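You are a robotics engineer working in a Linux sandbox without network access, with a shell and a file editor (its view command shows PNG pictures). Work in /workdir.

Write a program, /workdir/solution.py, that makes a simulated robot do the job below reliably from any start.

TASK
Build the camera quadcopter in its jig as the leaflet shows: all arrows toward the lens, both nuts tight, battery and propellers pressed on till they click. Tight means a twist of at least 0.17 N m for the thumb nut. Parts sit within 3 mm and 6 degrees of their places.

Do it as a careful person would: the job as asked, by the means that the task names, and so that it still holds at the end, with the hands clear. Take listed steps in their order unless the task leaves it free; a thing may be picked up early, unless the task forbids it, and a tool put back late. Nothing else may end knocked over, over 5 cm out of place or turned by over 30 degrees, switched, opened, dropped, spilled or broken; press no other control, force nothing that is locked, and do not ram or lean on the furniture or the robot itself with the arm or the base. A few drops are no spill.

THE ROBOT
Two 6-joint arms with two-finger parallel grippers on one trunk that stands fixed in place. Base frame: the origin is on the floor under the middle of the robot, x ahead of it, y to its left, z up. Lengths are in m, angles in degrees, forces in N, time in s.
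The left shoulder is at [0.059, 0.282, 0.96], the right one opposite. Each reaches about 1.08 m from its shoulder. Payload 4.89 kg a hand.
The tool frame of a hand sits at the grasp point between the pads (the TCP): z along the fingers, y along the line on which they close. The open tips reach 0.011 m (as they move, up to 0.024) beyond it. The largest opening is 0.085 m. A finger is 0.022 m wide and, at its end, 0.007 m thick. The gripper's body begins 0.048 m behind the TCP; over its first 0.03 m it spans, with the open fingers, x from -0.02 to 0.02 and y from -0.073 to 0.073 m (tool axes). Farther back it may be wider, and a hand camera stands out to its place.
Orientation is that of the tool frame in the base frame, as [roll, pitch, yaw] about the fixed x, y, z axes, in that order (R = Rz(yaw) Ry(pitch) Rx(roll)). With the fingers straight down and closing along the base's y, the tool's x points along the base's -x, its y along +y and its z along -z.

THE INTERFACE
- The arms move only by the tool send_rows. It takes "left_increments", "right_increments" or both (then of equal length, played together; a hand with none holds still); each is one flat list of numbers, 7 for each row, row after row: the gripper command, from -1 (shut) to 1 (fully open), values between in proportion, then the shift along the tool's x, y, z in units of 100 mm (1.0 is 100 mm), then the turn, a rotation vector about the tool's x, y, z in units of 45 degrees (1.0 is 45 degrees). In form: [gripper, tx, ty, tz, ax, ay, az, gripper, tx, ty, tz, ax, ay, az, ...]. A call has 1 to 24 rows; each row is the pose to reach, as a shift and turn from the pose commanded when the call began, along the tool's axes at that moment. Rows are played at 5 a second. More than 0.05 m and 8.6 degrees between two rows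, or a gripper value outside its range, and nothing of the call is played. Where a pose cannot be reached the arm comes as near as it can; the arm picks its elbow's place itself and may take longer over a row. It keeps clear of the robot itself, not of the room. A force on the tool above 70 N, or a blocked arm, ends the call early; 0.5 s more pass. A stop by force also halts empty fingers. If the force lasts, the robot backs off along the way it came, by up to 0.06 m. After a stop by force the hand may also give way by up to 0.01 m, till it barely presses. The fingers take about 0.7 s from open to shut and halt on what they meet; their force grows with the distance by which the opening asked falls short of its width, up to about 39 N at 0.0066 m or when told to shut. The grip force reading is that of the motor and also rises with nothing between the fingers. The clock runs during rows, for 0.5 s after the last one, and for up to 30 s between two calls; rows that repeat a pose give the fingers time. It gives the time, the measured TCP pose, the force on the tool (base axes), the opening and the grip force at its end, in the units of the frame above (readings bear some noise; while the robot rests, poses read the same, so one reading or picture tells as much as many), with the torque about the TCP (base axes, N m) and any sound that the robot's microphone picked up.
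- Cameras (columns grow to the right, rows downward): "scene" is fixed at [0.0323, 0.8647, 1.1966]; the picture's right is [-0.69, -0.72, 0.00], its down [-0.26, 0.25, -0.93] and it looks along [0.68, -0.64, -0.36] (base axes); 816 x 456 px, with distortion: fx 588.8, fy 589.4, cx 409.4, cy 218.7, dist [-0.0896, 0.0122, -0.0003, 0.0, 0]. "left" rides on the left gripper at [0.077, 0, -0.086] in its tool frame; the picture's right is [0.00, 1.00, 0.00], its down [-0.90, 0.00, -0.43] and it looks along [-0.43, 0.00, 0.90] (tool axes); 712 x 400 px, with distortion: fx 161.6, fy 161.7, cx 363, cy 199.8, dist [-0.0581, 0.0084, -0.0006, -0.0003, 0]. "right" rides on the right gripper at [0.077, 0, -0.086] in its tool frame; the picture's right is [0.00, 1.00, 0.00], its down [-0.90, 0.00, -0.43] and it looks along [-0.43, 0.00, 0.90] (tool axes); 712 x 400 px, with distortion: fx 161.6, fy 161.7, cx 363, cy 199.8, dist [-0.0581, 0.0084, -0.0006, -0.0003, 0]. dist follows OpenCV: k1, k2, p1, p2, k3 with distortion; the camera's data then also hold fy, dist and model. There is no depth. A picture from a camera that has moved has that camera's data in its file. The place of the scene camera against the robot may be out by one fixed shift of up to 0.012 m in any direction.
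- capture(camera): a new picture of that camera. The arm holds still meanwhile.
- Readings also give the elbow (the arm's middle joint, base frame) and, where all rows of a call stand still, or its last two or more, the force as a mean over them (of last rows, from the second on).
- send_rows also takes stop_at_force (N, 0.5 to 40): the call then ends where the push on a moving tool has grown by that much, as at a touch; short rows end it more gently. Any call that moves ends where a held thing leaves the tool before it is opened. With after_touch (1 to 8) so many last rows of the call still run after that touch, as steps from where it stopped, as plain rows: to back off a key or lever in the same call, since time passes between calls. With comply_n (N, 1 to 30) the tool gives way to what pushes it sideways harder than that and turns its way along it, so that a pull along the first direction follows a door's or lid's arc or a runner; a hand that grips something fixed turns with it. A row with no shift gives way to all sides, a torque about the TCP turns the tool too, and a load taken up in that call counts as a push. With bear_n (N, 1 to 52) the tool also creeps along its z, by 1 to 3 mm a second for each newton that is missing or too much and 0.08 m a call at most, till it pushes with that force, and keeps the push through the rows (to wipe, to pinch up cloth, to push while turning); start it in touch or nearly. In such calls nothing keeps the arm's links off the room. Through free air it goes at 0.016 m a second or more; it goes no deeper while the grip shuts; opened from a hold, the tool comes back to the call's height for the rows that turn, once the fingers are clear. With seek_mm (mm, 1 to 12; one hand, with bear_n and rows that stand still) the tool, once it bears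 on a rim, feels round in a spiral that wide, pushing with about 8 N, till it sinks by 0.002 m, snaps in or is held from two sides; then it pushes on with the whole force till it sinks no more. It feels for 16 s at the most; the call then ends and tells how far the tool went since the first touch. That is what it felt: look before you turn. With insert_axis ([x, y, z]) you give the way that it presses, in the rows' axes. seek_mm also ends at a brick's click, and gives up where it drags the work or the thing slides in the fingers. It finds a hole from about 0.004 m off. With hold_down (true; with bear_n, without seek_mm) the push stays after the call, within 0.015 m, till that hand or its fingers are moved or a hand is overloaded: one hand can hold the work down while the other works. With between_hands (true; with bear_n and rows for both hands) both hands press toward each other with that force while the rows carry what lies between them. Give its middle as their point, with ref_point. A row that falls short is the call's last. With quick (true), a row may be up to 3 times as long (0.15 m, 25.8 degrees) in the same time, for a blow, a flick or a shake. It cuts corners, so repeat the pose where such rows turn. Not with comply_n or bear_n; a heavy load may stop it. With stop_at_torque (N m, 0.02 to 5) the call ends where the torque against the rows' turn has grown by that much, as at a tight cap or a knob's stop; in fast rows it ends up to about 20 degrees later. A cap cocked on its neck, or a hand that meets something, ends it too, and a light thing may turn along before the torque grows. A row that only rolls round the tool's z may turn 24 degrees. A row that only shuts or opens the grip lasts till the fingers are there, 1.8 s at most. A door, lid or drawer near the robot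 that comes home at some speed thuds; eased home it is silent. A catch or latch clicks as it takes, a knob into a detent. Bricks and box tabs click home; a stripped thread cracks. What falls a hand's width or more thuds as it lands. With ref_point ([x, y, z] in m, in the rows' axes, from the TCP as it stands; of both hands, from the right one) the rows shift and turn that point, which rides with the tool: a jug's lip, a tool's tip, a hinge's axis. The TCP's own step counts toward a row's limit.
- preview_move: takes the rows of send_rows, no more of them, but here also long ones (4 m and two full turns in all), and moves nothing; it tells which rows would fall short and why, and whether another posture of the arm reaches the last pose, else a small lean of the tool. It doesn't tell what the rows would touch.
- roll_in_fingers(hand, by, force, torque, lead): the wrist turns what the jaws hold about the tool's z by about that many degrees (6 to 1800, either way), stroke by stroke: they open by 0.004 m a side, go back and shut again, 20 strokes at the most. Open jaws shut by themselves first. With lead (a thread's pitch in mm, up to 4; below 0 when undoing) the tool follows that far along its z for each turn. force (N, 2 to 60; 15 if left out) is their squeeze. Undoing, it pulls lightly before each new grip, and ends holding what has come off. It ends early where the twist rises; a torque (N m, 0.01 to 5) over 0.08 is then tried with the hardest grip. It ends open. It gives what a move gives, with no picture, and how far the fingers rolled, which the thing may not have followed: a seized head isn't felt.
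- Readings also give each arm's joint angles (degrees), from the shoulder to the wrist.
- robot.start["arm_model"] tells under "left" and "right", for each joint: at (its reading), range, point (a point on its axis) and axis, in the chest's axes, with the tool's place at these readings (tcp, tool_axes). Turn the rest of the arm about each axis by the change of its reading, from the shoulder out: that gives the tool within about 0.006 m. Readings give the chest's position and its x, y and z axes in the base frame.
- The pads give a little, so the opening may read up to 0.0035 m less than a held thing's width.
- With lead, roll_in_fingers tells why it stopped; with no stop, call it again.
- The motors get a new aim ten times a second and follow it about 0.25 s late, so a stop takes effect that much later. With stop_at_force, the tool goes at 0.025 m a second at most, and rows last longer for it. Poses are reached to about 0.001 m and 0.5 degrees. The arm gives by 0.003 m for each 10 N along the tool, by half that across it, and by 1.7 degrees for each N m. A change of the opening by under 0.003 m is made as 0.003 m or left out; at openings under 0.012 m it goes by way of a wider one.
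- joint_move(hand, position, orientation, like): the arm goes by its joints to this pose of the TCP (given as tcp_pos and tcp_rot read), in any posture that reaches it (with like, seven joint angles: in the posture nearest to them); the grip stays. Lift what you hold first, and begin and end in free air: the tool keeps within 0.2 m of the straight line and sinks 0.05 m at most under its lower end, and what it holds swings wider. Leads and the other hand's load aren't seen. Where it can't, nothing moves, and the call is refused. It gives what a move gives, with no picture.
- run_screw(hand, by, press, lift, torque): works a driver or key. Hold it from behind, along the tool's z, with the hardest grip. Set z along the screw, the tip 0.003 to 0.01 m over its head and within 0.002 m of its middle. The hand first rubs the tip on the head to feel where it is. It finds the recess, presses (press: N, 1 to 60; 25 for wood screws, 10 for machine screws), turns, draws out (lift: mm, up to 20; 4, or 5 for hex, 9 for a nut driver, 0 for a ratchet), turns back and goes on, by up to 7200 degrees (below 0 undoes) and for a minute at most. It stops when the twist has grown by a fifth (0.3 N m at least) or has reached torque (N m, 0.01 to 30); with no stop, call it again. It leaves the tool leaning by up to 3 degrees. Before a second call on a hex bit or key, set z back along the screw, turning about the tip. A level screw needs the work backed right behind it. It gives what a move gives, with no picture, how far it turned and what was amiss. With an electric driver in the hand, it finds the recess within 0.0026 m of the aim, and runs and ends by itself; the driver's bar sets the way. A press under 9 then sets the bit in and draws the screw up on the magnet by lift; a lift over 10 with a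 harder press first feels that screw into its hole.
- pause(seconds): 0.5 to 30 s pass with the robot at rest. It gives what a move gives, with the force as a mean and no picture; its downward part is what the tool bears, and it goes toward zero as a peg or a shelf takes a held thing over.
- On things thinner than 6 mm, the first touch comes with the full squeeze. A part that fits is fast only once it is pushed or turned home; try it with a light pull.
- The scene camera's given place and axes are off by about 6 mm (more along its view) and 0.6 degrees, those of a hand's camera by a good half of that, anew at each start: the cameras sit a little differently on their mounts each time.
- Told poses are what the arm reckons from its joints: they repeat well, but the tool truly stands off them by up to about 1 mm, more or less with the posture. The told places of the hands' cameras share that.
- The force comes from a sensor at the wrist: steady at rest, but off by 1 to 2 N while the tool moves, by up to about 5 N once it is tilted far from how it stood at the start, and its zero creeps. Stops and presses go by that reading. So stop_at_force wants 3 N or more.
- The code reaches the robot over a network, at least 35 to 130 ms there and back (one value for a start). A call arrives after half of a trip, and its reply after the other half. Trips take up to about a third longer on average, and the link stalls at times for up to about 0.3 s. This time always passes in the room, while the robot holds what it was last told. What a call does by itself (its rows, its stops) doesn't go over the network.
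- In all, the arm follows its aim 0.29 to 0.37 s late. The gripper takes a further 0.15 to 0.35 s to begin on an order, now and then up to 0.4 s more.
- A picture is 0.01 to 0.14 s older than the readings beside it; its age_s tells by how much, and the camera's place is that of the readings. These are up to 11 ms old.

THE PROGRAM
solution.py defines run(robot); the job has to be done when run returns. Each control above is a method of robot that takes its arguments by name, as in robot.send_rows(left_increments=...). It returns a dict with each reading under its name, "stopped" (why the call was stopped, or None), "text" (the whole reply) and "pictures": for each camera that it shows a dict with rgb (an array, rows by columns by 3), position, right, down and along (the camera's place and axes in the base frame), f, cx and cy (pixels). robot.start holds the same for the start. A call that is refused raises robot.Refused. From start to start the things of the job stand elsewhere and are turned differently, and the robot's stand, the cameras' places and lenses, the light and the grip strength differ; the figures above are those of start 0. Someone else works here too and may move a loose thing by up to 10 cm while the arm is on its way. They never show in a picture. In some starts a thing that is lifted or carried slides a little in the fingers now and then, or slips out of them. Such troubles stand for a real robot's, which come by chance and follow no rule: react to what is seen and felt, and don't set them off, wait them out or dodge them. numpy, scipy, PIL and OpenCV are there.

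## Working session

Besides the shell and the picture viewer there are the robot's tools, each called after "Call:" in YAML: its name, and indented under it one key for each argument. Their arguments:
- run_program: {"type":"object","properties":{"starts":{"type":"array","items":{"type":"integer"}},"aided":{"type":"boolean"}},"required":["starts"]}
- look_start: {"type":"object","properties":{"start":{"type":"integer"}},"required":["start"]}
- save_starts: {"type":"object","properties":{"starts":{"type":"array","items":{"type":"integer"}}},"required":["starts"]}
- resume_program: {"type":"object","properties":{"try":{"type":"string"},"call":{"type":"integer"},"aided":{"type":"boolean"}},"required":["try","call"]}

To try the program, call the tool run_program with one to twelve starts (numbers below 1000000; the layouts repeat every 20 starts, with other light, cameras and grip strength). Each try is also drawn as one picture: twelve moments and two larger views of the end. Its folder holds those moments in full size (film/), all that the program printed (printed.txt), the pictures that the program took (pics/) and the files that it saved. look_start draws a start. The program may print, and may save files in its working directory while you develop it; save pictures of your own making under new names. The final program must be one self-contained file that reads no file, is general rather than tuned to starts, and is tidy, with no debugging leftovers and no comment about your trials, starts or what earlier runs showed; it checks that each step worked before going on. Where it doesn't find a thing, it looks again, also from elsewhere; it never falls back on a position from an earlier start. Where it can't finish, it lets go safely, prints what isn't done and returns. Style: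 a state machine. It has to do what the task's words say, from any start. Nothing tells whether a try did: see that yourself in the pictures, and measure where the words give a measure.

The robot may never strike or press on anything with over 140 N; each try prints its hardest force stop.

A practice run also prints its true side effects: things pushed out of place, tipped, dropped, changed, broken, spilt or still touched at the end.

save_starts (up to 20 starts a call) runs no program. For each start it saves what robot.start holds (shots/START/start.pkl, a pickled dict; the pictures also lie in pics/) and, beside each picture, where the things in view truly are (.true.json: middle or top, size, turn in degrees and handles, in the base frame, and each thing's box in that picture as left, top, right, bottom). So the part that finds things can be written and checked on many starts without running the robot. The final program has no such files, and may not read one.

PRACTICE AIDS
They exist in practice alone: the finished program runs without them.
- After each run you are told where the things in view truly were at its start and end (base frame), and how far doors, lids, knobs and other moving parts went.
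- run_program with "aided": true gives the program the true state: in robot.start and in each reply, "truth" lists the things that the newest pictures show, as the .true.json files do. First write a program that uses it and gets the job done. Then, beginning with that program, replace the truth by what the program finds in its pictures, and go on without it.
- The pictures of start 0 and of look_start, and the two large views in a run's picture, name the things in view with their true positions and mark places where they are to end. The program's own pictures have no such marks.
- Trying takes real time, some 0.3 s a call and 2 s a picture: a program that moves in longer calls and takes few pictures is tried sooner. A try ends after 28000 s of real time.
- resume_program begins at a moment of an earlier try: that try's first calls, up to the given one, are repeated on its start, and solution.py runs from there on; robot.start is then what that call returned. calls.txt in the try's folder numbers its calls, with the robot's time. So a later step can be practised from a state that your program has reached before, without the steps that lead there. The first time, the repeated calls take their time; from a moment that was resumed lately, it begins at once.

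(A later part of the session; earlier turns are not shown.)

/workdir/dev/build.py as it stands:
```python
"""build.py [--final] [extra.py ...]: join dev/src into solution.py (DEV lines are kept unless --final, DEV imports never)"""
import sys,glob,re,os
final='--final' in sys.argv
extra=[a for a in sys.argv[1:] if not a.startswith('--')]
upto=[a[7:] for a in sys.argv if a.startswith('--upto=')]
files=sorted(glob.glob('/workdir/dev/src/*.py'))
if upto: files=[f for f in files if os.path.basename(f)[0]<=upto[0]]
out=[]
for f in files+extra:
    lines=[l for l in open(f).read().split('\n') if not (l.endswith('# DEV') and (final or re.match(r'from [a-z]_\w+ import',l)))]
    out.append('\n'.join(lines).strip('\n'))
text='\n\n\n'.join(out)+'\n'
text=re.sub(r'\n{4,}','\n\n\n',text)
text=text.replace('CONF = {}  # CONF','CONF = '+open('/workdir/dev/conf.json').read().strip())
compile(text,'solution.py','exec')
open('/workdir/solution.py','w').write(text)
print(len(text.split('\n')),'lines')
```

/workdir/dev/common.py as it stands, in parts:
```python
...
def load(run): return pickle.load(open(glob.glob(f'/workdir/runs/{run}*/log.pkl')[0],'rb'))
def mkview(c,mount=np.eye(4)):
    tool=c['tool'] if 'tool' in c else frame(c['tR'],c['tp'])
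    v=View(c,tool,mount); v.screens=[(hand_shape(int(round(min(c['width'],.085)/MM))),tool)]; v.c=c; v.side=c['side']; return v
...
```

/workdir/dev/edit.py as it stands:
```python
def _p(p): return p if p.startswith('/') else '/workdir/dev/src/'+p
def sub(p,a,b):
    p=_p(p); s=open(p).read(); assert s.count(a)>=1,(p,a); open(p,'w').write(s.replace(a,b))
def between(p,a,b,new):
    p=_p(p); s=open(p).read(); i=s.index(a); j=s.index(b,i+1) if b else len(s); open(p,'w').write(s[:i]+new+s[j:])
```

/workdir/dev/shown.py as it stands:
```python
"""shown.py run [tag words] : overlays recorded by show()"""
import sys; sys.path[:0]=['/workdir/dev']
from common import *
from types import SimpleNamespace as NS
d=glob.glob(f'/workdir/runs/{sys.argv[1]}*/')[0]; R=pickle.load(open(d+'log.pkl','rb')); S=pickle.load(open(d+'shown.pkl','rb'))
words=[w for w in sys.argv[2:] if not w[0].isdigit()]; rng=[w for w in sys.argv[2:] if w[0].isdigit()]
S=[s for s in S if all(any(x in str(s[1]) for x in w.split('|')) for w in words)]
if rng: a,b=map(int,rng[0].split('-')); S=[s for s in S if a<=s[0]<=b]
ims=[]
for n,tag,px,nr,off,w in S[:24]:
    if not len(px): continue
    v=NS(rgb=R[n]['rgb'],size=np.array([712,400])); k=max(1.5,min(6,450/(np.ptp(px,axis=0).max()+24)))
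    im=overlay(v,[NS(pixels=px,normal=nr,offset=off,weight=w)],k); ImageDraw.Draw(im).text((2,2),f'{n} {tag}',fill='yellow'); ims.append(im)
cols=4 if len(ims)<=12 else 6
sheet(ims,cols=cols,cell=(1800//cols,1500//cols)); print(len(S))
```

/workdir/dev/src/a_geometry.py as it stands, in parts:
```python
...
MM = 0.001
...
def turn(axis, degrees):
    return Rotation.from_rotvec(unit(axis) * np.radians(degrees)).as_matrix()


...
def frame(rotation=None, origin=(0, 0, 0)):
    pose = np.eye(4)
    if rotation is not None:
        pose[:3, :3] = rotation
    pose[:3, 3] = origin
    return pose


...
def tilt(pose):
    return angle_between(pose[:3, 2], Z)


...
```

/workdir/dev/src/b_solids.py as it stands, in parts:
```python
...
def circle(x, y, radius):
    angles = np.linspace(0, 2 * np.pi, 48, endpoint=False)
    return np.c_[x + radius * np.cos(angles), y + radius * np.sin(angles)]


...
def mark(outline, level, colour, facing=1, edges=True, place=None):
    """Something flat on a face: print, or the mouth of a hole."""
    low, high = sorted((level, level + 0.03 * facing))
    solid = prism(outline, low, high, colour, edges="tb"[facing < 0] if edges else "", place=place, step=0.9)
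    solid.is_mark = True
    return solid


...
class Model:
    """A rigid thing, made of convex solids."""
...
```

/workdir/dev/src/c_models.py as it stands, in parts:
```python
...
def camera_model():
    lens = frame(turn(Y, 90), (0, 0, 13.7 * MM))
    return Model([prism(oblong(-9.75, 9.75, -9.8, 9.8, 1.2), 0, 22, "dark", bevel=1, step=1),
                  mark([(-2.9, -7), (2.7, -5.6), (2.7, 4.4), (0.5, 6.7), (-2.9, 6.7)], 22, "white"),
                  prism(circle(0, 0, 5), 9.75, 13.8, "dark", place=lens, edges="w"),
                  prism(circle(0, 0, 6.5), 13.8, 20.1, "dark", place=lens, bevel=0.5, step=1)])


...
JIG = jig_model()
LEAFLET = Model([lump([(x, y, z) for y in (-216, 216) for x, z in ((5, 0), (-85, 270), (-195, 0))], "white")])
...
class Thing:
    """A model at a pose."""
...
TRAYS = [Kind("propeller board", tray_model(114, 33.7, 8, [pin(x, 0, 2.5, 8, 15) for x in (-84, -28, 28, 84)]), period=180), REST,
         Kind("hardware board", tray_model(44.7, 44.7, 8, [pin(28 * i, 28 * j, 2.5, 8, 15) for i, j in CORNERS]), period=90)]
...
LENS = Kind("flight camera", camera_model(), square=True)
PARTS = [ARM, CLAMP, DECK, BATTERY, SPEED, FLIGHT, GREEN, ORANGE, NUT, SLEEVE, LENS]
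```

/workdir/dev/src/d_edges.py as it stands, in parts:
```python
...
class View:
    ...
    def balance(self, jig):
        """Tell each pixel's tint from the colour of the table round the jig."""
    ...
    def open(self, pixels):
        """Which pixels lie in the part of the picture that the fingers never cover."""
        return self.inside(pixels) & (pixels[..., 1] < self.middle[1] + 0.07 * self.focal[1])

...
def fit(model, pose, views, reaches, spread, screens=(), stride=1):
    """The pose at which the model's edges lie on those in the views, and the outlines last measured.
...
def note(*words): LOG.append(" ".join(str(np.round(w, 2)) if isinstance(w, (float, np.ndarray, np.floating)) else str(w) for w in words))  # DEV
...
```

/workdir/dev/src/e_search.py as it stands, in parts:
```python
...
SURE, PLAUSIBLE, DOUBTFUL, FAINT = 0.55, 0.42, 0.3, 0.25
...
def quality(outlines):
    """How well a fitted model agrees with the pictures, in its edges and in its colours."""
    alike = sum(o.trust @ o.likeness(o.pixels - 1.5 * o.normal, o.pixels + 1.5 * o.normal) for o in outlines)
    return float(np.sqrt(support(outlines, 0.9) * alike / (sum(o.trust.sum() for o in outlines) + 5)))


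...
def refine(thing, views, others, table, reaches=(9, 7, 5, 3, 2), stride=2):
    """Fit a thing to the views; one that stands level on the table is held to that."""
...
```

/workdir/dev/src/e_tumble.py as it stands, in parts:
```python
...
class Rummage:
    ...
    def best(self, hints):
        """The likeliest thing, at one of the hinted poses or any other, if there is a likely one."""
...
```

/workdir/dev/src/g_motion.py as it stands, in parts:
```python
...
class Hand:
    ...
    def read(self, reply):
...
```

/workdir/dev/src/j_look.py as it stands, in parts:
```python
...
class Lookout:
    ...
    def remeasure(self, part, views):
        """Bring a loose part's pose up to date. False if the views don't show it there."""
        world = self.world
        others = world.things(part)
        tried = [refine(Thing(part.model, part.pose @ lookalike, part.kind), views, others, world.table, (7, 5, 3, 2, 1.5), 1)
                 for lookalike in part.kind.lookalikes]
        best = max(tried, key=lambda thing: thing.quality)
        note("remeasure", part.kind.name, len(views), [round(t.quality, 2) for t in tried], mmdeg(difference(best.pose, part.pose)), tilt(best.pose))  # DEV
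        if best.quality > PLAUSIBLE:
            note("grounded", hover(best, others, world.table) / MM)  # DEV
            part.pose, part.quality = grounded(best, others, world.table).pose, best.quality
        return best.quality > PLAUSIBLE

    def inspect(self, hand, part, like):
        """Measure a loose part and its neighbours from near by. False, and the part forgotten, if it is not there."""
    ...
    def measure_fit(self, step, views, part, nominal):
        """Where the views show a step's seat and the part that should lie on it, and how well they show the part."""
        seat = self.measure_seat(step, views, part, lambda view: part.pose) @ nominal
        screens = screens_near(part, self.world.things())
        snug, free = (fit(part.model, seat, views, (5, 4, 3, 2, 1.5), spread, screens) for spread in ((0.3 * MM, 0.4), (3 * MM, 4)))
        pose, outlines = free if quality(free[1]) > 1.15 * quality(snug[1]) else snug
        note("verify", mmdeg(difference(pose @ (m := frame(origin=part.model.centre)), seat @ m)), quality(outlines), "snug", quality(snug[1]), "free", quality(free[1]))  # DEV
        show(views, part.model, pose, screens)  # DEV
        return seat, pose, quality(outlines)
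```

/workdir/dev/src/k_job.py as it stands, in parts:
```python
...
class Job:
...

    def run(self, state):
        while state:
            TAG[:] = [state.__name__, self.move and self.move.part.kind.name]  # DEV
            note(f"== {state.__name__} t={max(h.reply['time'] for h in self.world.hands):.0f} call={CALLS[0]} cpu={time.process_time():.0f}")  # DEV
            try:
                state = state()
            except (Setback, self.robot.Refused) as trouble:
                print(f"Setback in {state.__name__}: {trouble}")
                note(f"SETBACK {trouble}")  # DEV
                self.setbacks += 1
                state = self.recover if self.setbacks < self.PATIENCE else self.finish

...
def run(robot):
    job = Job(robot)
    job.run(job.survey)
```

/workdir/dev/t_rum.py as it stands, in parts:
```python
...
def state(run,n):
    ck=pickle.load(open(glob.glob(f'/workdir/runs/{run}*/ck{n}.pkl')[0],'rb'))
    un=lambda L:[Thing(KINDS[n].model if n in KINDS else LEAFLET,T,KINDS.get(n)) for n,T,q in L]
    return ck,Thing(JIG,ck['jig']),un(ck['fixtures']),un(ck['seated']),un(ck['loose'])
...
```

Call:
resume_program:
  try: "021_start146"
  call: 414

```text
start 146: the program ran to its end; ended at 1178 s after 409 calls; force stops 0; side effects: none; picture: runs/022_start146/film.png
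truly, at the start (base frame, m): motor arm middle [0.857, 0.037, 0.762], turned 82.0 degrees; motor arm middle [0.67, 0.248, 0.762], turned -13.0 degrees; motor arm middle [0.648, 0.114, 0.762], turned -169.0 degrees; motor arm middle [0.799, 0.451, 0.762], turned 163.0 degrees; clamp plate middle [0.759, -0.344, 0.752], turned -90.0 degrees; speed controller middle [0.653, -0.471, 0.744], turned 136.0 degrees; flight controller middle [0.54, -0.147, 0.744], turned -64.0 degrees; flight camera middle [0.607, -0.032, 0.751], turned 41.0 degrees; spacer sleeve middle [0.504, -0.36, 0.753], turned -78.0 degrees; spacer sleeve middle [0.763, -0.177, 0.757], turned -117.0 degrees; top deck middle [0.76, -0.259, 0.758], turned -84.0 degrees; green propeller middle [0.684, 0.407, 0.746], turned -97.0 degrees; orange propeller middle [0.57, 0.44, 0.746], turned -13.0 degrees; green propeller middle [0.905, 0.287, 0.746], turned -144.0 degrees; orange propeller middle [0.716, 0.186, 0.748], turned 167.0 degrees; thumb nut middle [0.67, -0.495, 0.751], turned 13.0 degrees
truly, at the end (base frame, m): motor arm middle [0.779, 0.049, 0.78], turned 45.0 degrees; motor arm middle [0.78, -0.049, 0.78], turned -45.0 degrees; motor arm middle [0.682, 0.049, 0.78], turned 135.0 degrees; motor arm middle [0.682, -0.05, 0.78], turned -134.0 degrees; clamp plate middle [0.718, 0.0, 0.78], turned -91.0 degrees; speed controller middle [0.73, 0.0, 0.777], turned -91.0 degrees; flight controller middle [0.73, 0.0, 0.786], turned -91.0 degrees; flight camera middle [0.66, 0.0, 0.79], turned -91.0 degrees; spacer sleeve middle [0.774, -0.001, 0.785], turned -44.0 degrees; spacer sleeve middle [0.686, -0.001, 0.785], turned -140.0 degrees; top deck middle [0.76, -0.259, 0.758], turned -84.0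 degrees; green propeller middle [0.684, 0.407, 0.746], turned -97.0 degrees; orange propeller middle [0.57, 0.44, 0.746], turned -13.0 degrees; orange propeller middle [0.716, 0.186, 0.748], turned 167.0 degrees; thumb nut middle [0.62, -0.161, 0.747], turned 41.0 degrees; thumb nut middle [0.562, -0.061, 0.747], turned -100.0 degrees
Setback in audit: the flight camera is no longer on its seat
Not fitted: flight camera, top deck, thumb nut, thumb nut, battery, orange propeller, green propeller, orange propeller, green propeller
real 530 cpu 118 seated 9
```

```bash
cd /workdir; cut -c1-260 runs/022_start146/log.txt | grep -v "^lag\|^remeasure\|^grounded" | head -70; python dev/shown.py 022 examine
```

```text
== choose t=655 call=414 cpu=1
CHECKPOINT 414 seated 10
choose top deck fit right 2.12 0 [ 0.76 -0.26  0.76] [0.73 0.   0.82] tilts [1. 0. 1. 0.]
== audit t=655 call=414 cpu=2
seat [-0.69 -0.96  0.04  0.    0.   -0.03] 0.63
verify [ 1.37 -1.16 -2.41  0.32 -3.52 -0.04] 0.22 snug 0.17 free 0.22
SETBACK the flight camera is no longer on its seat
== recover t=661 call=418 cpu=2
   > 419 pause {'seconds': 1} 
== choose t=664 call=420 cpu=2
CHECKPOINT 420 seated 9
== examine t=664 call=420 cpu=2
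rummage flight camera [(2.49, 0.36, 188, 63), (1.73, 0.36, 204, 124), (1.5, 0.33, 194, 59)]
examined flight camera [6.5864e+02 1.2000e-01 7.8930e+02] 62.66 0.36 5
== choose t=674 call=430 cpu=6
CHECKPOINT 430 seated 9
choose flight camera relay right 7.34 0 [0.66 0.   0.79] [0.56 0.02 0.77] tilts [63. 35.  3. 25.]
== inspect t=674 call=430 cpu=9
== choose t=694 call=444 cpu=16
CHECKPOINT 444 seated 9
== search t=694 call=444 cpu=16
rummage battery [(2.78, 0.49, 1382, 0), (2.78, 0.49, 1381, 0), (2.77, 0.49, 1381, 0), (2.77, 0.49, 1381, 0)]
rummage flight camera [(1.96, 0.32, 51, 111)]
found [('top', 0.52), ('gre', 0.75), ('gre', 0.64), ('ora', 0.7), ('ora', 0.79), ('thu', 0.67), ('thu', 0.65), ('bat', 0.49), ('fli', 0.32)]
== choose t=777 call=503 cpu=34
CHECKPOINT 503 seated 9
== examine t=777 call=503 cpu=34
rummage battery [(2.78, 0.48, 1391, 0), (2.77, 0.47, 1389, 0), (2.77, 0.47, 1389, 0), (2.77, 0.47, 1389, 0)]
examined battery [ 554.33 -452.94  750.31] 0.0 0.48 5
== choose t=792 call=514 cpu=38
CHECKPOINT 514 seated 9
== examine t=792 call=514 cpu=38
== choose t=829 call=535 cpu=44
CHECKPOINT 535 seated 9
== search t=829 call=535 cpu=44
rummage flight camera [(2.27, 0.31, 185, 163), (2.11, 0.33, 163, 93), (1.04, 0.36, 58, 25)]
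found [('top', 0.58), ('gre', 0.67), ('gre', 0.62), ('ora', 0.75), ('ora', 0.72), ('thu', 0.67), ('thu', 0.57), ('bat', 0.47), ('fli', 0.31)]
== choose t=891 call=589 cpu=53
CHECKPOINT 589 seated 9
== examine t=891 call=589 cpu=53
rummage flight camera [(2.35, 0.34, 138, 46)]
== choose t=910 call=607 cpu=59
CHECKPOINT 607 seated 9
== examine t=910 call=607 cpu=59
rummage flight camera [(2.35, 0.34, 128, 80)]
== choose t=932 call=625 cpu=64
CHECKPOINT 625 seated 9
== examine t=932 call=625 cpu=64
rummage flight camera [(-2.75, 0.3, 0, 19)]
== choose t=951 call=643 cpu=70
CHECKPOINT 643 seated 9
== search t=951 call=643 cpu=70
rummage battery [(2.78, 0.51, 1392, 0), (2.78, 0.51, 1391, 0), (2.78, 0.51, 1391, 0), (2.77, 0.51, 1391, 0)]
rummage flight camera [(2.35, 0.39, 118, 136)]
found [('top', 0.57), ('gre', 0.75), ('gre', 0.56), ('ora', 0.72), ('ora', 0.76), ('thu', 0.61), ('thu', 0.69), ('bat', 0.51), ('fli', 0.39)]
== choose t=1052 call=723 cpu=96
CHECKPOINT 723 seated 9
== examine t=1052 call=723 cpu=96
rummage battery [(2.78, 0.5, 1393, 0), (2.78, 0.5, 1393, 0), (2.77, 0.5, 1393, 0), (2.77, 0.5, 1392, 0)]
examined battery [ 554.32 -452.81  750.31] 0.0 0.5 5
== choose t=1067 call=734 cpu=99
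CHECKPOINT 734 seated 9
== examine t=1067 call=734 cpu=99
== choose t=1099 call=754 cpu=103
CHECKPOINT 754 seated 9
== search t=1099 call=754 cpu=103
rummage flight camera [(2.35, 0.33, 103, 81), (2.12, 0.31, 98, 89)]
found [('top', 0.57), ('gre', 0.74), ('gre', 0.57), ('ora', 0.76), ('ora', 0.7), ('thu', 0.63), ('thu', 0.64), ('bat', 0.46), ('fli', 0.33)]
== choose t=1155 call=804 cpu=113
CHECKPOINT 804 seated 9
15
```

View /tmp/a.png

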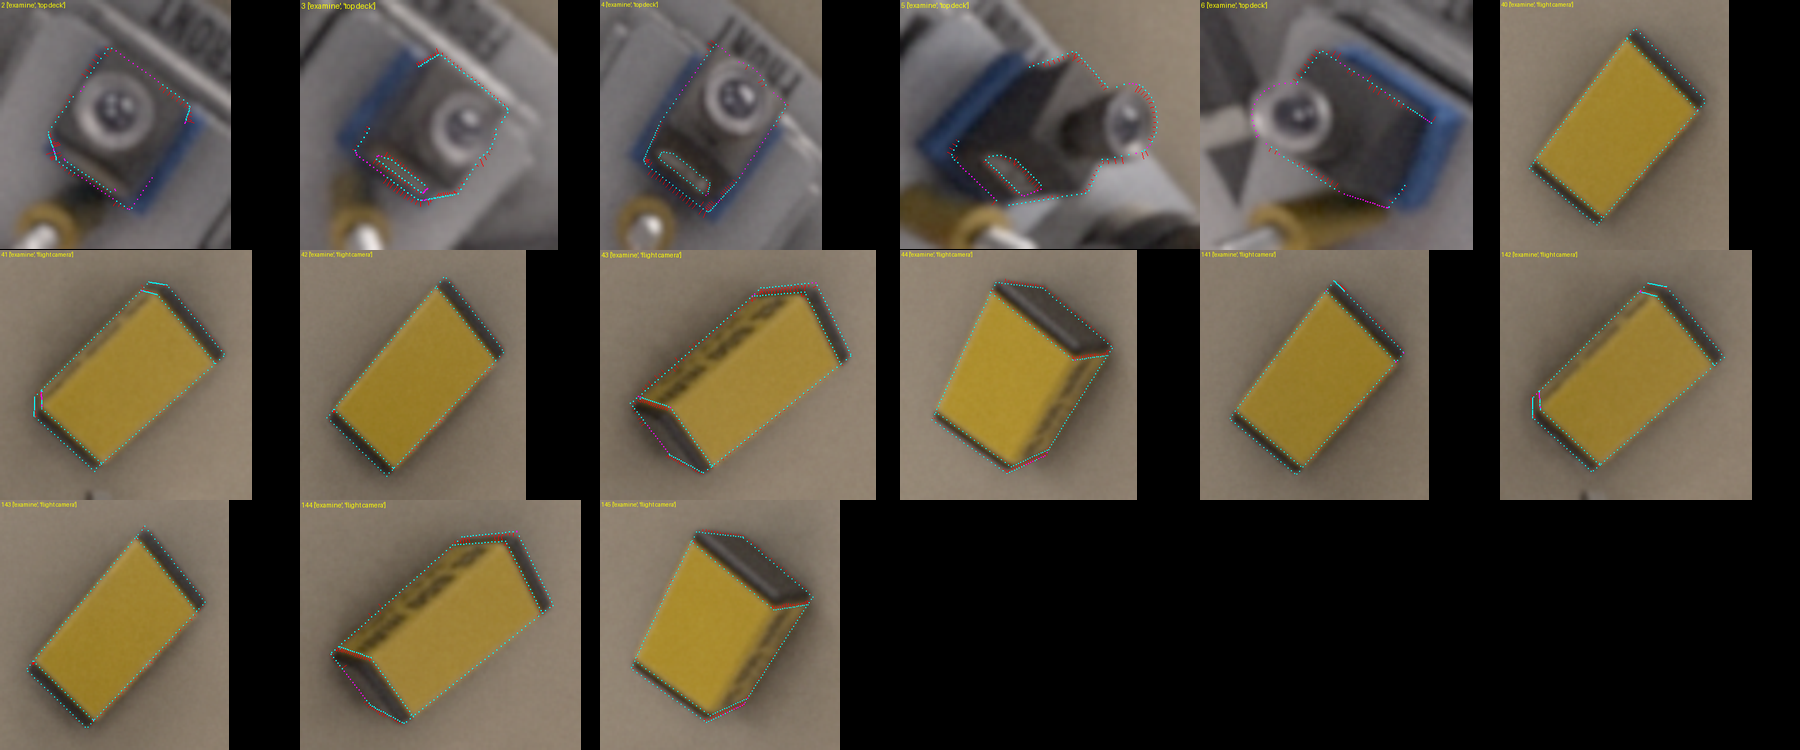

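```bash
cd /workdir; cat > /tmp/v.py <<'E'
import sys; sys.path[:0]=['/workdir/dev']
from common import *
from j_look import *
K={k.name:k for k in TRAYS+PARTS}
lens = frame(turn(Y, 90), (0, 0, 13.7 * MM))
base=LENS.model.solids
M={'old':LENS.model,'grey':Model(base+[mark(circle(0,0,6.2),20.1,'grey',place=lens),mark(circle(0,0,3.9),20.14,'dark',place=lens)]),
   'metal':Model(base+[mark(circle(0,0,6.4),20.1,'metal',place=lens)]),
   'metal+':Model(base+[mark(circle(0,0,6.4),20.1,'metal',place=lens),mark(circle(0,0,3.9),20.14,'dark',place=lens)])}
def test(d,tag,sel,ckf,lim=None):
    R=pickle.load(open(d+'log.pkl','rb')); ck=pickle.load(open(ckf,'rb'))
    C=[c for c in R if tag(c['tag'])][sel]; del R
    T=[Thing(K[n].model if n in K else LEAFLET,T,K.get(n)) for n,T,q in ck['seated']+ck['loose']+ck['fixtures']]+[Thing(JIG,ck['jig'])]
    part=next(t for t in T if t.kind is LENS); T.remove(part)
    views=[mkview(c,c['mount']).balance(ck['jig']) for c in C]; out=[]
    for k,m in M.items():
        t=refine(Thing(m,part.pose,LENS),views,T,ck['jig'][2,3],(7,5,3,2,1.5),1); out.append(f'{k} {t.quality:.2f} {tilt(t.pose):.0f}')
    print(d[-13:-1],len(views),' | '.join(out),flush=True)
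d='/workdir/runs/022_start146/'
test(d,lambda t:t[0]=='examine',slice(0,5),d+'ck430.pkl'); test(d,lambda t:t[0]=='inspect',slice(0,3),d+'ck430.pkl')
for d in sorted(glob.glob('/workdir/runs/021*/')):
    F=sorted(glob.glob(d+'ck*.pkl'),key=lambda f:int(f.split('ck')[-1][:-4]))
    f=[f for f in F if len(pickle.load(open(f,'rb'))['seated'])==6][-1]
    test(d,lambda t:t==['inspect','flight camera'],slice(-2,None),f)
E
timeout 580 python /tmp/v.py
```

```text
022_start146 5 old 0.36 62 | grey 0.42 65 | metal 0.37 62 | metal+ 0.40 64
022_start146 3 old 0.36 80 | grey 0.45 68 | metal 0.34 79 | metal+ 0.38 68
021_start145 2 old 0.68 0 | grey 0.67 0 | metal 0.68 0 | metal+ 0.68 0
021_start146 2 old 0.49 0 | grey 0.49 0 | metal 0.50 0 | metal+ 0.50 0
021_start147 2 old 0.70 0 | grey 0.69 0 | metal 0.70 0 | metal+ 0.70 0
021_start149 2 old 0.65 0 | grey 0.65 0 | metal 0.65 0 | metal+ 0.65 0
021_start153 2 old 0.70 0 | grey 0.69 0 | metal 0.70 0 | metal+ 0.70 0
021_start154 2 old 0.62 0 | grey 0.62 0 | metal 0.63 0 | metal+ 0.63 0
021_start158 2 old 0.67 0 | grey 0.66 0 | metal 0.67 0 | metal+ 0.67 0
021_start160 2 old 0.61 0 | grey 0.60 0 | metal 0.61 0 | metal+ 0.61 0
```

```bash
cd /workdir; cat > /tmp/e.py <<'E'
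import sys; sys.path[:0]=['/workdir/dev']
from edit import *
sub('c_models.py','''place=lens, bevel=0.5, step=1)])''','''place=lens, bevel=0.5, step=1),
                  mark(circle(0, 0, 6.2), 20.1, "grey", place=lens), mark(circle(0, 0, 3.9), 20.14, "dark", place=lens)])''')
sub('j_look.py','''        if best.quality > PLAUSIBLE:
            note("grounded"''','''        shown = best.quality > np.clip(0.8 * part.quality, DOUBTFUL, PLAUSIBLE)
        if shown:
            note("grounded"''')
sub('j_look.py','''        return best.quality > PLAUSIBLE

    def inspect''','''        return shown

    def inspect''')
E
python /tmp/e.py; python dev/build.py dev/exp/harness.py
```

```text
2563 lines
```

Call:
resume_program:
  try: "021_start146"
  call: 414

```text
start 146: the program ran to its end; ended at 810 s after 99 calls; force stops 0; side effects: none; picture: runs/023_start146/film.png
truly, at the start (base frame, m): motor arm middle [0.857, 0.037, 0.762], turned 82.0 degrees; motor arm middle [0.67, 0.248, 0.762], turned -13.0 degrees; motor arm middle [0.648, 0.114, 0.762], turned -169.0 degrees; motor arm middle [0.799, 0.451, 0.762], turned 163.0 degrees; clamp plate middle [0.759, -0.344, 0.752], turned -90.0 degrees; speed controller middle [0.653, -0.471, 0.744], turned 136.0 degrees; flight controller middle [0.54, -0.147, 0.744], turned -64.0 degrees; flight camera middle [0.607, -0.032, 0.751], turned 41.0 degrees; spacer sleeve middle [0.504, -0.36, 0.753], turned -78.0 degrees; spacer sleeve middle [0.763, -0.177, 0.757], turned -117.0 degrees; top deck middle [0.76, -0.259, 0.758], turned -84.0 degrees; green propeller middle [0.684, 0.407, 0.746], turned -97.0 degrees; orange propeller middle [0.57, 0.44, 0.746], turned -13.0 degrees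; green propeller middle [0.905, 0.287, 0.746], turned -144.0 degrees; orange propeller middle [0.716, 0.186, 0.748], turned 167.0 degrees; thumb nut middle [0.67, -0.495, 0.751], turned 13.0 degrees
truly, at the end (base frame, m): motor arm middle [0.779, 0.05, 0.78], turned 45.0 degrees; motor arm middle [0.78, -0.048, 0.78], turned -45.0 degrees; motor arm middle [0.681, 0.05, 0.78], turned 135.0 degrees; motor arm middle [0.682, -0.049, 0.78], turned -134.0 degrees; clamp plate middle [0.718, 0.0, 0.78], turned -90.0 degrees; speed controller middle [0.73, 0.0, 0.777], turned -91.0 degrees; flight controller middle [0.73, 0.0, 0.786], turned -91.0 degrees; flight camera middle [0.659, 0.001, 0.783], turned -91.0 degrees; spacer sleeve middle [0.774, 0.001, 0.785], turned -43.0 degrees; spacer sleeve middle [0.687, 0.001, 0.785], turned -140.0 degrees; top deck middle [0.722, 0.001, 0.804], turned -90.0 degrees; green propeller middle [0.684, 0.407, 0.746], turned -97.0 degrees; green propeller middle [0.905, 0.287, 0.746], turned -144.0 degrees; orange propeller middle [0.716, 0.186, 0.748], turned 167.0 degrees; thumb nut middle [0.62, -0.161, 0.747], turned 41.0 degrees; thumb nut middle [0.562, -0.061, 0.747], turned -100.0 degrees
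Setback in audit: the flight camera is no longer on its seat
real 153 cpu 20 seated 11
```

```bash
cd /workdir; cat > /tmp/s.py <<'E'
import glob,re,collections,numpy as np
nums=lambda l:[float(x) for x in re.findall(r'-?\d+\.?\d*(?:e[-+]?\d+)?',l)]
M=collections.defaultdict(list); G=collections.defaultdict(list)
for d in sorted(glob.glob('/workdir/runs/0[12]*/log.txt')):
    if d.split('/')[3][:3]<'015': continue
    L=open(d).read().split('\n'); part=None
    for i,l in enumerate(L):
        if l.startswith('== inspect'):
            j=next((k for k in range(i+1,len(L)) if L[k].startswith(('remeasure','=='))),None)
            if j and L[j].startswith('remeasure'):
                q=nums(L[j].split('[')[1]); k=' '.join(L[j].split()[1:3])
                if len(q)==4: M[k].append((round(max(q)/sorted(q)[-2],2),int(np.argmax(q)),d.split('/')[3][4:]))
                if L[j+1].startswith('grounded'): G[k].append((round(nums(L[j+1])[0],1),max(q),d.split('/')[3][9:]))
for k,v in M.items(): print(k,len(v),sorted(v)[:6],[x for x in v if x[1]])
for k,v in G.items(): print(k,len(v),[x for x in v if abs(x[0])>1.2],sorted(x[1] for x in v)[:4])
E
python /tmp/s.py
```

```text
speed controller 27 [(1.15, 0, 'start130'), (1.16, 0, 'start118'), (1.16, 0, 'start137'), (1.16, 0, 'start160'), (1.17, 0, 'start153'), (1.18, 0, 'start131')] [(1.2, 3, 'start95')]
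flight camera 34 [(1.06, 2, 'start146'), (1.08, 0, 'start146'), (1.22, 0, 'start105'), (1.37, 0, 'start124'), (1.37, 0, 'start146'), (1.4, 0, 'start122')] [(1.06, 2, 'start146')]
flight controller 28 [(1.15, 0, 'start139'), (1.15, 0, 'start86'), (1.16, 0, 'start121'), (1.16, 0, 'start137'), (1.16, 0, 'start146'), (1.16, 0, 'start91')] []
motor arm 51 [] [0.5, 0.51, 0.52, 0.53]
orange propeller 27 [] [0.7, 0.71, 0.72, 0.72]
clamp plate 18 [] [0.67, 0.68, 0.69, 0.7]
speed controller 12 [] [0.6, 0.63, 0.66, 0.66]
flight camera 15 [] [0.49, 0.52, 0.54, 0.55]
flight controller 13 [] [0.67, 0.68, 0.71, 0.72]
spacer sleeve 29 [] [0.63, 0.66, 0.67, 0.68]
top deck 23 [(5.6, 0.68, '146')] [0.63, 0.64, 0.65, 0.65]
thumb nut 31 [] [0.51, 0.61, 0.69, 0.69]
battery 2 14 [] [0.51, 0.53, 0.55, 0.56]
green propeller 28 [(-1.3, 0.62, '147')] [0.62, 0.64, 0.66, 0.66]
```

```bash
cd /workdir; cat > /tmp/e.py <<'E'
import sys; sys.path[:0]=['/workdir/dev']
from edit import *
between('j_look.py','''        snug, free = (fit(part.model, seat''','''        note("verify"''','''        snug = (0.3 * MM, 0.4)
        trials = [(seat, snug, 1.15), (seat, (3 * MM, 4), 1.0)] + [(seat @ other, snug, 1.07) for other in part.kind.lookalikes[1:]]
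        fits = [(*fit(part.model, pose, views, (5, 4, 3, 2, 1.5), spread, screens), favour) for pose, spread, favour in trials]
        pose, outlines, _ = max(fits, key=lambda fitted: fitted[2] * quality(fitted[1]))
''')
sub('j_look.py','''quality(outlines), "snug", quality(snug[1]), "free", quality(free[1]))''','''quality(outlines), np.array([quality(f[1]) for f in fits]))''')
sub('k_job.py','''    def run(self, state):
''','''    def run(self, state):
        """Go from state to state. Whatever goes wrong in one, a refused call or an unreadable picture too, is a setback."""
''')
sub('k_job.py','''            except (Setback, self.robot.Refused) as trouble:
                print(f"Setback in {state.__name__}: {trouble}")
''','''            except Exception as trouble:
                if not isinstance(trouble, Setback): note(traceback.format_exc())  # DEV
                print(f"Setback in {state.__name__}: {trouble}")
''')
sub('k_job.py','''            except (Setback, self.robot.Refused) as trouble:
                print(f"The {hand.side}''','''            except Exception as trouble:
                print(f"The {hand.side}''')
E
python /tmp/e.py; echo '{"stop":99}' > dev/conf.json; python dev/build.py dev/exp/harness.py; cat dev/t_fuzz.py
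```

```text
2567 lines
"""planning loop offline: from a checkpoint (path) or a layout with random drops: t_fuzz.py ck.pkl | layout seed0 seed1"""
import sys; sys.path[:0]=['/workdir/dev']
from t_plan import *
def from_ck(path):
    ck=pickle.load(open(path,'rb')); w=mkworld(int(path.split('start')[1].split('/')[0])%20)
    un=lambda L:[Thing(K[n].model if n in K else LEAFLET,T,K.get(n)) for n,T,q in L]
    w.jig,w.rim,w.fixtures,w.seated,w.loose=Thing(JIG,ck['jig']),ck['rim'],un(ck['fixtures']),un(ck['seated']),un(ck['loose'])
    P=Planner(w)
    for s,i in zip(P.steps,ck['steps']): s.part=None if i is None else w.seated[i]
    return w,P
def drop(w,part,a,b,rng):
    others=w.things(part)
    for _ in range(200):
        d=unit(rng.normal(size=3)) if rng.random()<.6 else -Z
        R=turn(Z,rng.uniform(0,360))@align(part.model.settled(d) if d[2]>-1 else -Z,-Z)
        c=a+(b-a)*rng.random()+rng.normal(size=3)*.02
        T=shifted(lying(part.model,R),np.r_[c[:2],w.table])
        for lift in (0,6*MM):
            t=Thing(part.model,shifted(T,lift*Z+.2*MM*Z),part.kind)
            if lift and not w.on_jig(t): continue
            if inset(w.rim,t.centre)>.01 and all(o.model.nearest(apply(inverse(o.pose),t.skin),MM)>0 for o in neighbours(t,others)):
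                part.pose=min((shifted(T,lift*Z)@e for e in part.kind.ends),key=tilt); return True
def play(w,P,rng=None,p=0):
    txt='';eff=0;worst=0;bad=False
    while P.due():
        eff+=1; t1=time.time(); m=P.next_move(); worst=max(worst,time.time()-t1)
        if not m or eff>45:
            txt+=f" {P.due()[0].kind.name[:3]}:{'LOOP' if m else 'NONE'}"; bad=True; break
        if m.taking is not m.leaving and (m.part,m.hand) not in P.seen: P.seen.add((m.part,m.hand)); txt+='.'; continue
        P.seen.clear(); t0=tilt(m.part.pose); name=m.part.kind.name[:3]
        if rng and rng.random()<p and drop(w,m.part,m.part.centre,apply(m.leaving.pose,m.part.model.centre),rng):
            txt+=f" !{name}{tilt(m.part.pose):.0f}{'J' if w.on_jig(m.part) else ''}"; continue
        m.part.pose=m.leaving.pose
        if m.step: w.loose.remove(m.part); w.seated.append(m.part); m.step.part=m.part; eff=0; continue
        R=m.leaving.pose[:3,:3]; R=align(R@m.part.model.settled(-R[2]),-Z)@R
        m.part.pose=shifted(lying(m.part.model,R),np.r_[m.part.centre[:2],w.table])
        m.part.pose=min((m.part.pose@e for e in m.part.kind.ends),key=tilt)
        txt+=f' [{name}'+(f'T{t0:.0f}>{tilt(m.part.pose):.0f}' if t0>25 or tilt(m.part.pose)>1 else '')+']'
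    return bad,worst,re.sub(r'\.{1,}',lambda x:'' ,txt),max(map(len,re.findall(r'\.+',txt)),default=0)
import re
if __name__=='__main__':
    if sys.argv[1].endswith('pkl'): print(play(*from_ck(sys.argv[1])))
    else:
        for seed in range(int(sys.argv[1]),int(sys.argv[2])):
            w=mkworld(seed%20); P=Planner(w); t=time.time(); bad,worst,txt,_=play(w,P,np.random.default_rng(seed),.2)
            print(seed,'BAD' if bad else 'ok',f'{time.time()-t:.0f}s/{worst:.0f}',txt,flush=True)
            if bad:
                pack=lambda L:[(t.kind.name if t.kind else 'leaflet',t.pose,t.quality) for t in L]
                import os; os.makedirs(f'/tmp/fz/start{seed}',exist_ok=True)
                pickle.dump(dict(jig=w.jig.pose,rim=w.rim,fixtures=pack(w.fixtures),seated=pack(w.seated),loose=pack(w.loose),steps=[w.seated.index(s.part) if s.part else None for s in P.steps]),open(f'/tmp/fz/start{seed}/ck.pkl','wb'))
```

```bash
cd /workdir; rm -rf /tmp/fz; nohup nice -n 15 python dev/t_fuzz.py 100 160 > /tmp/fuzz.txt 2>&1 &
sleep 1
```

```text
(no output)
```

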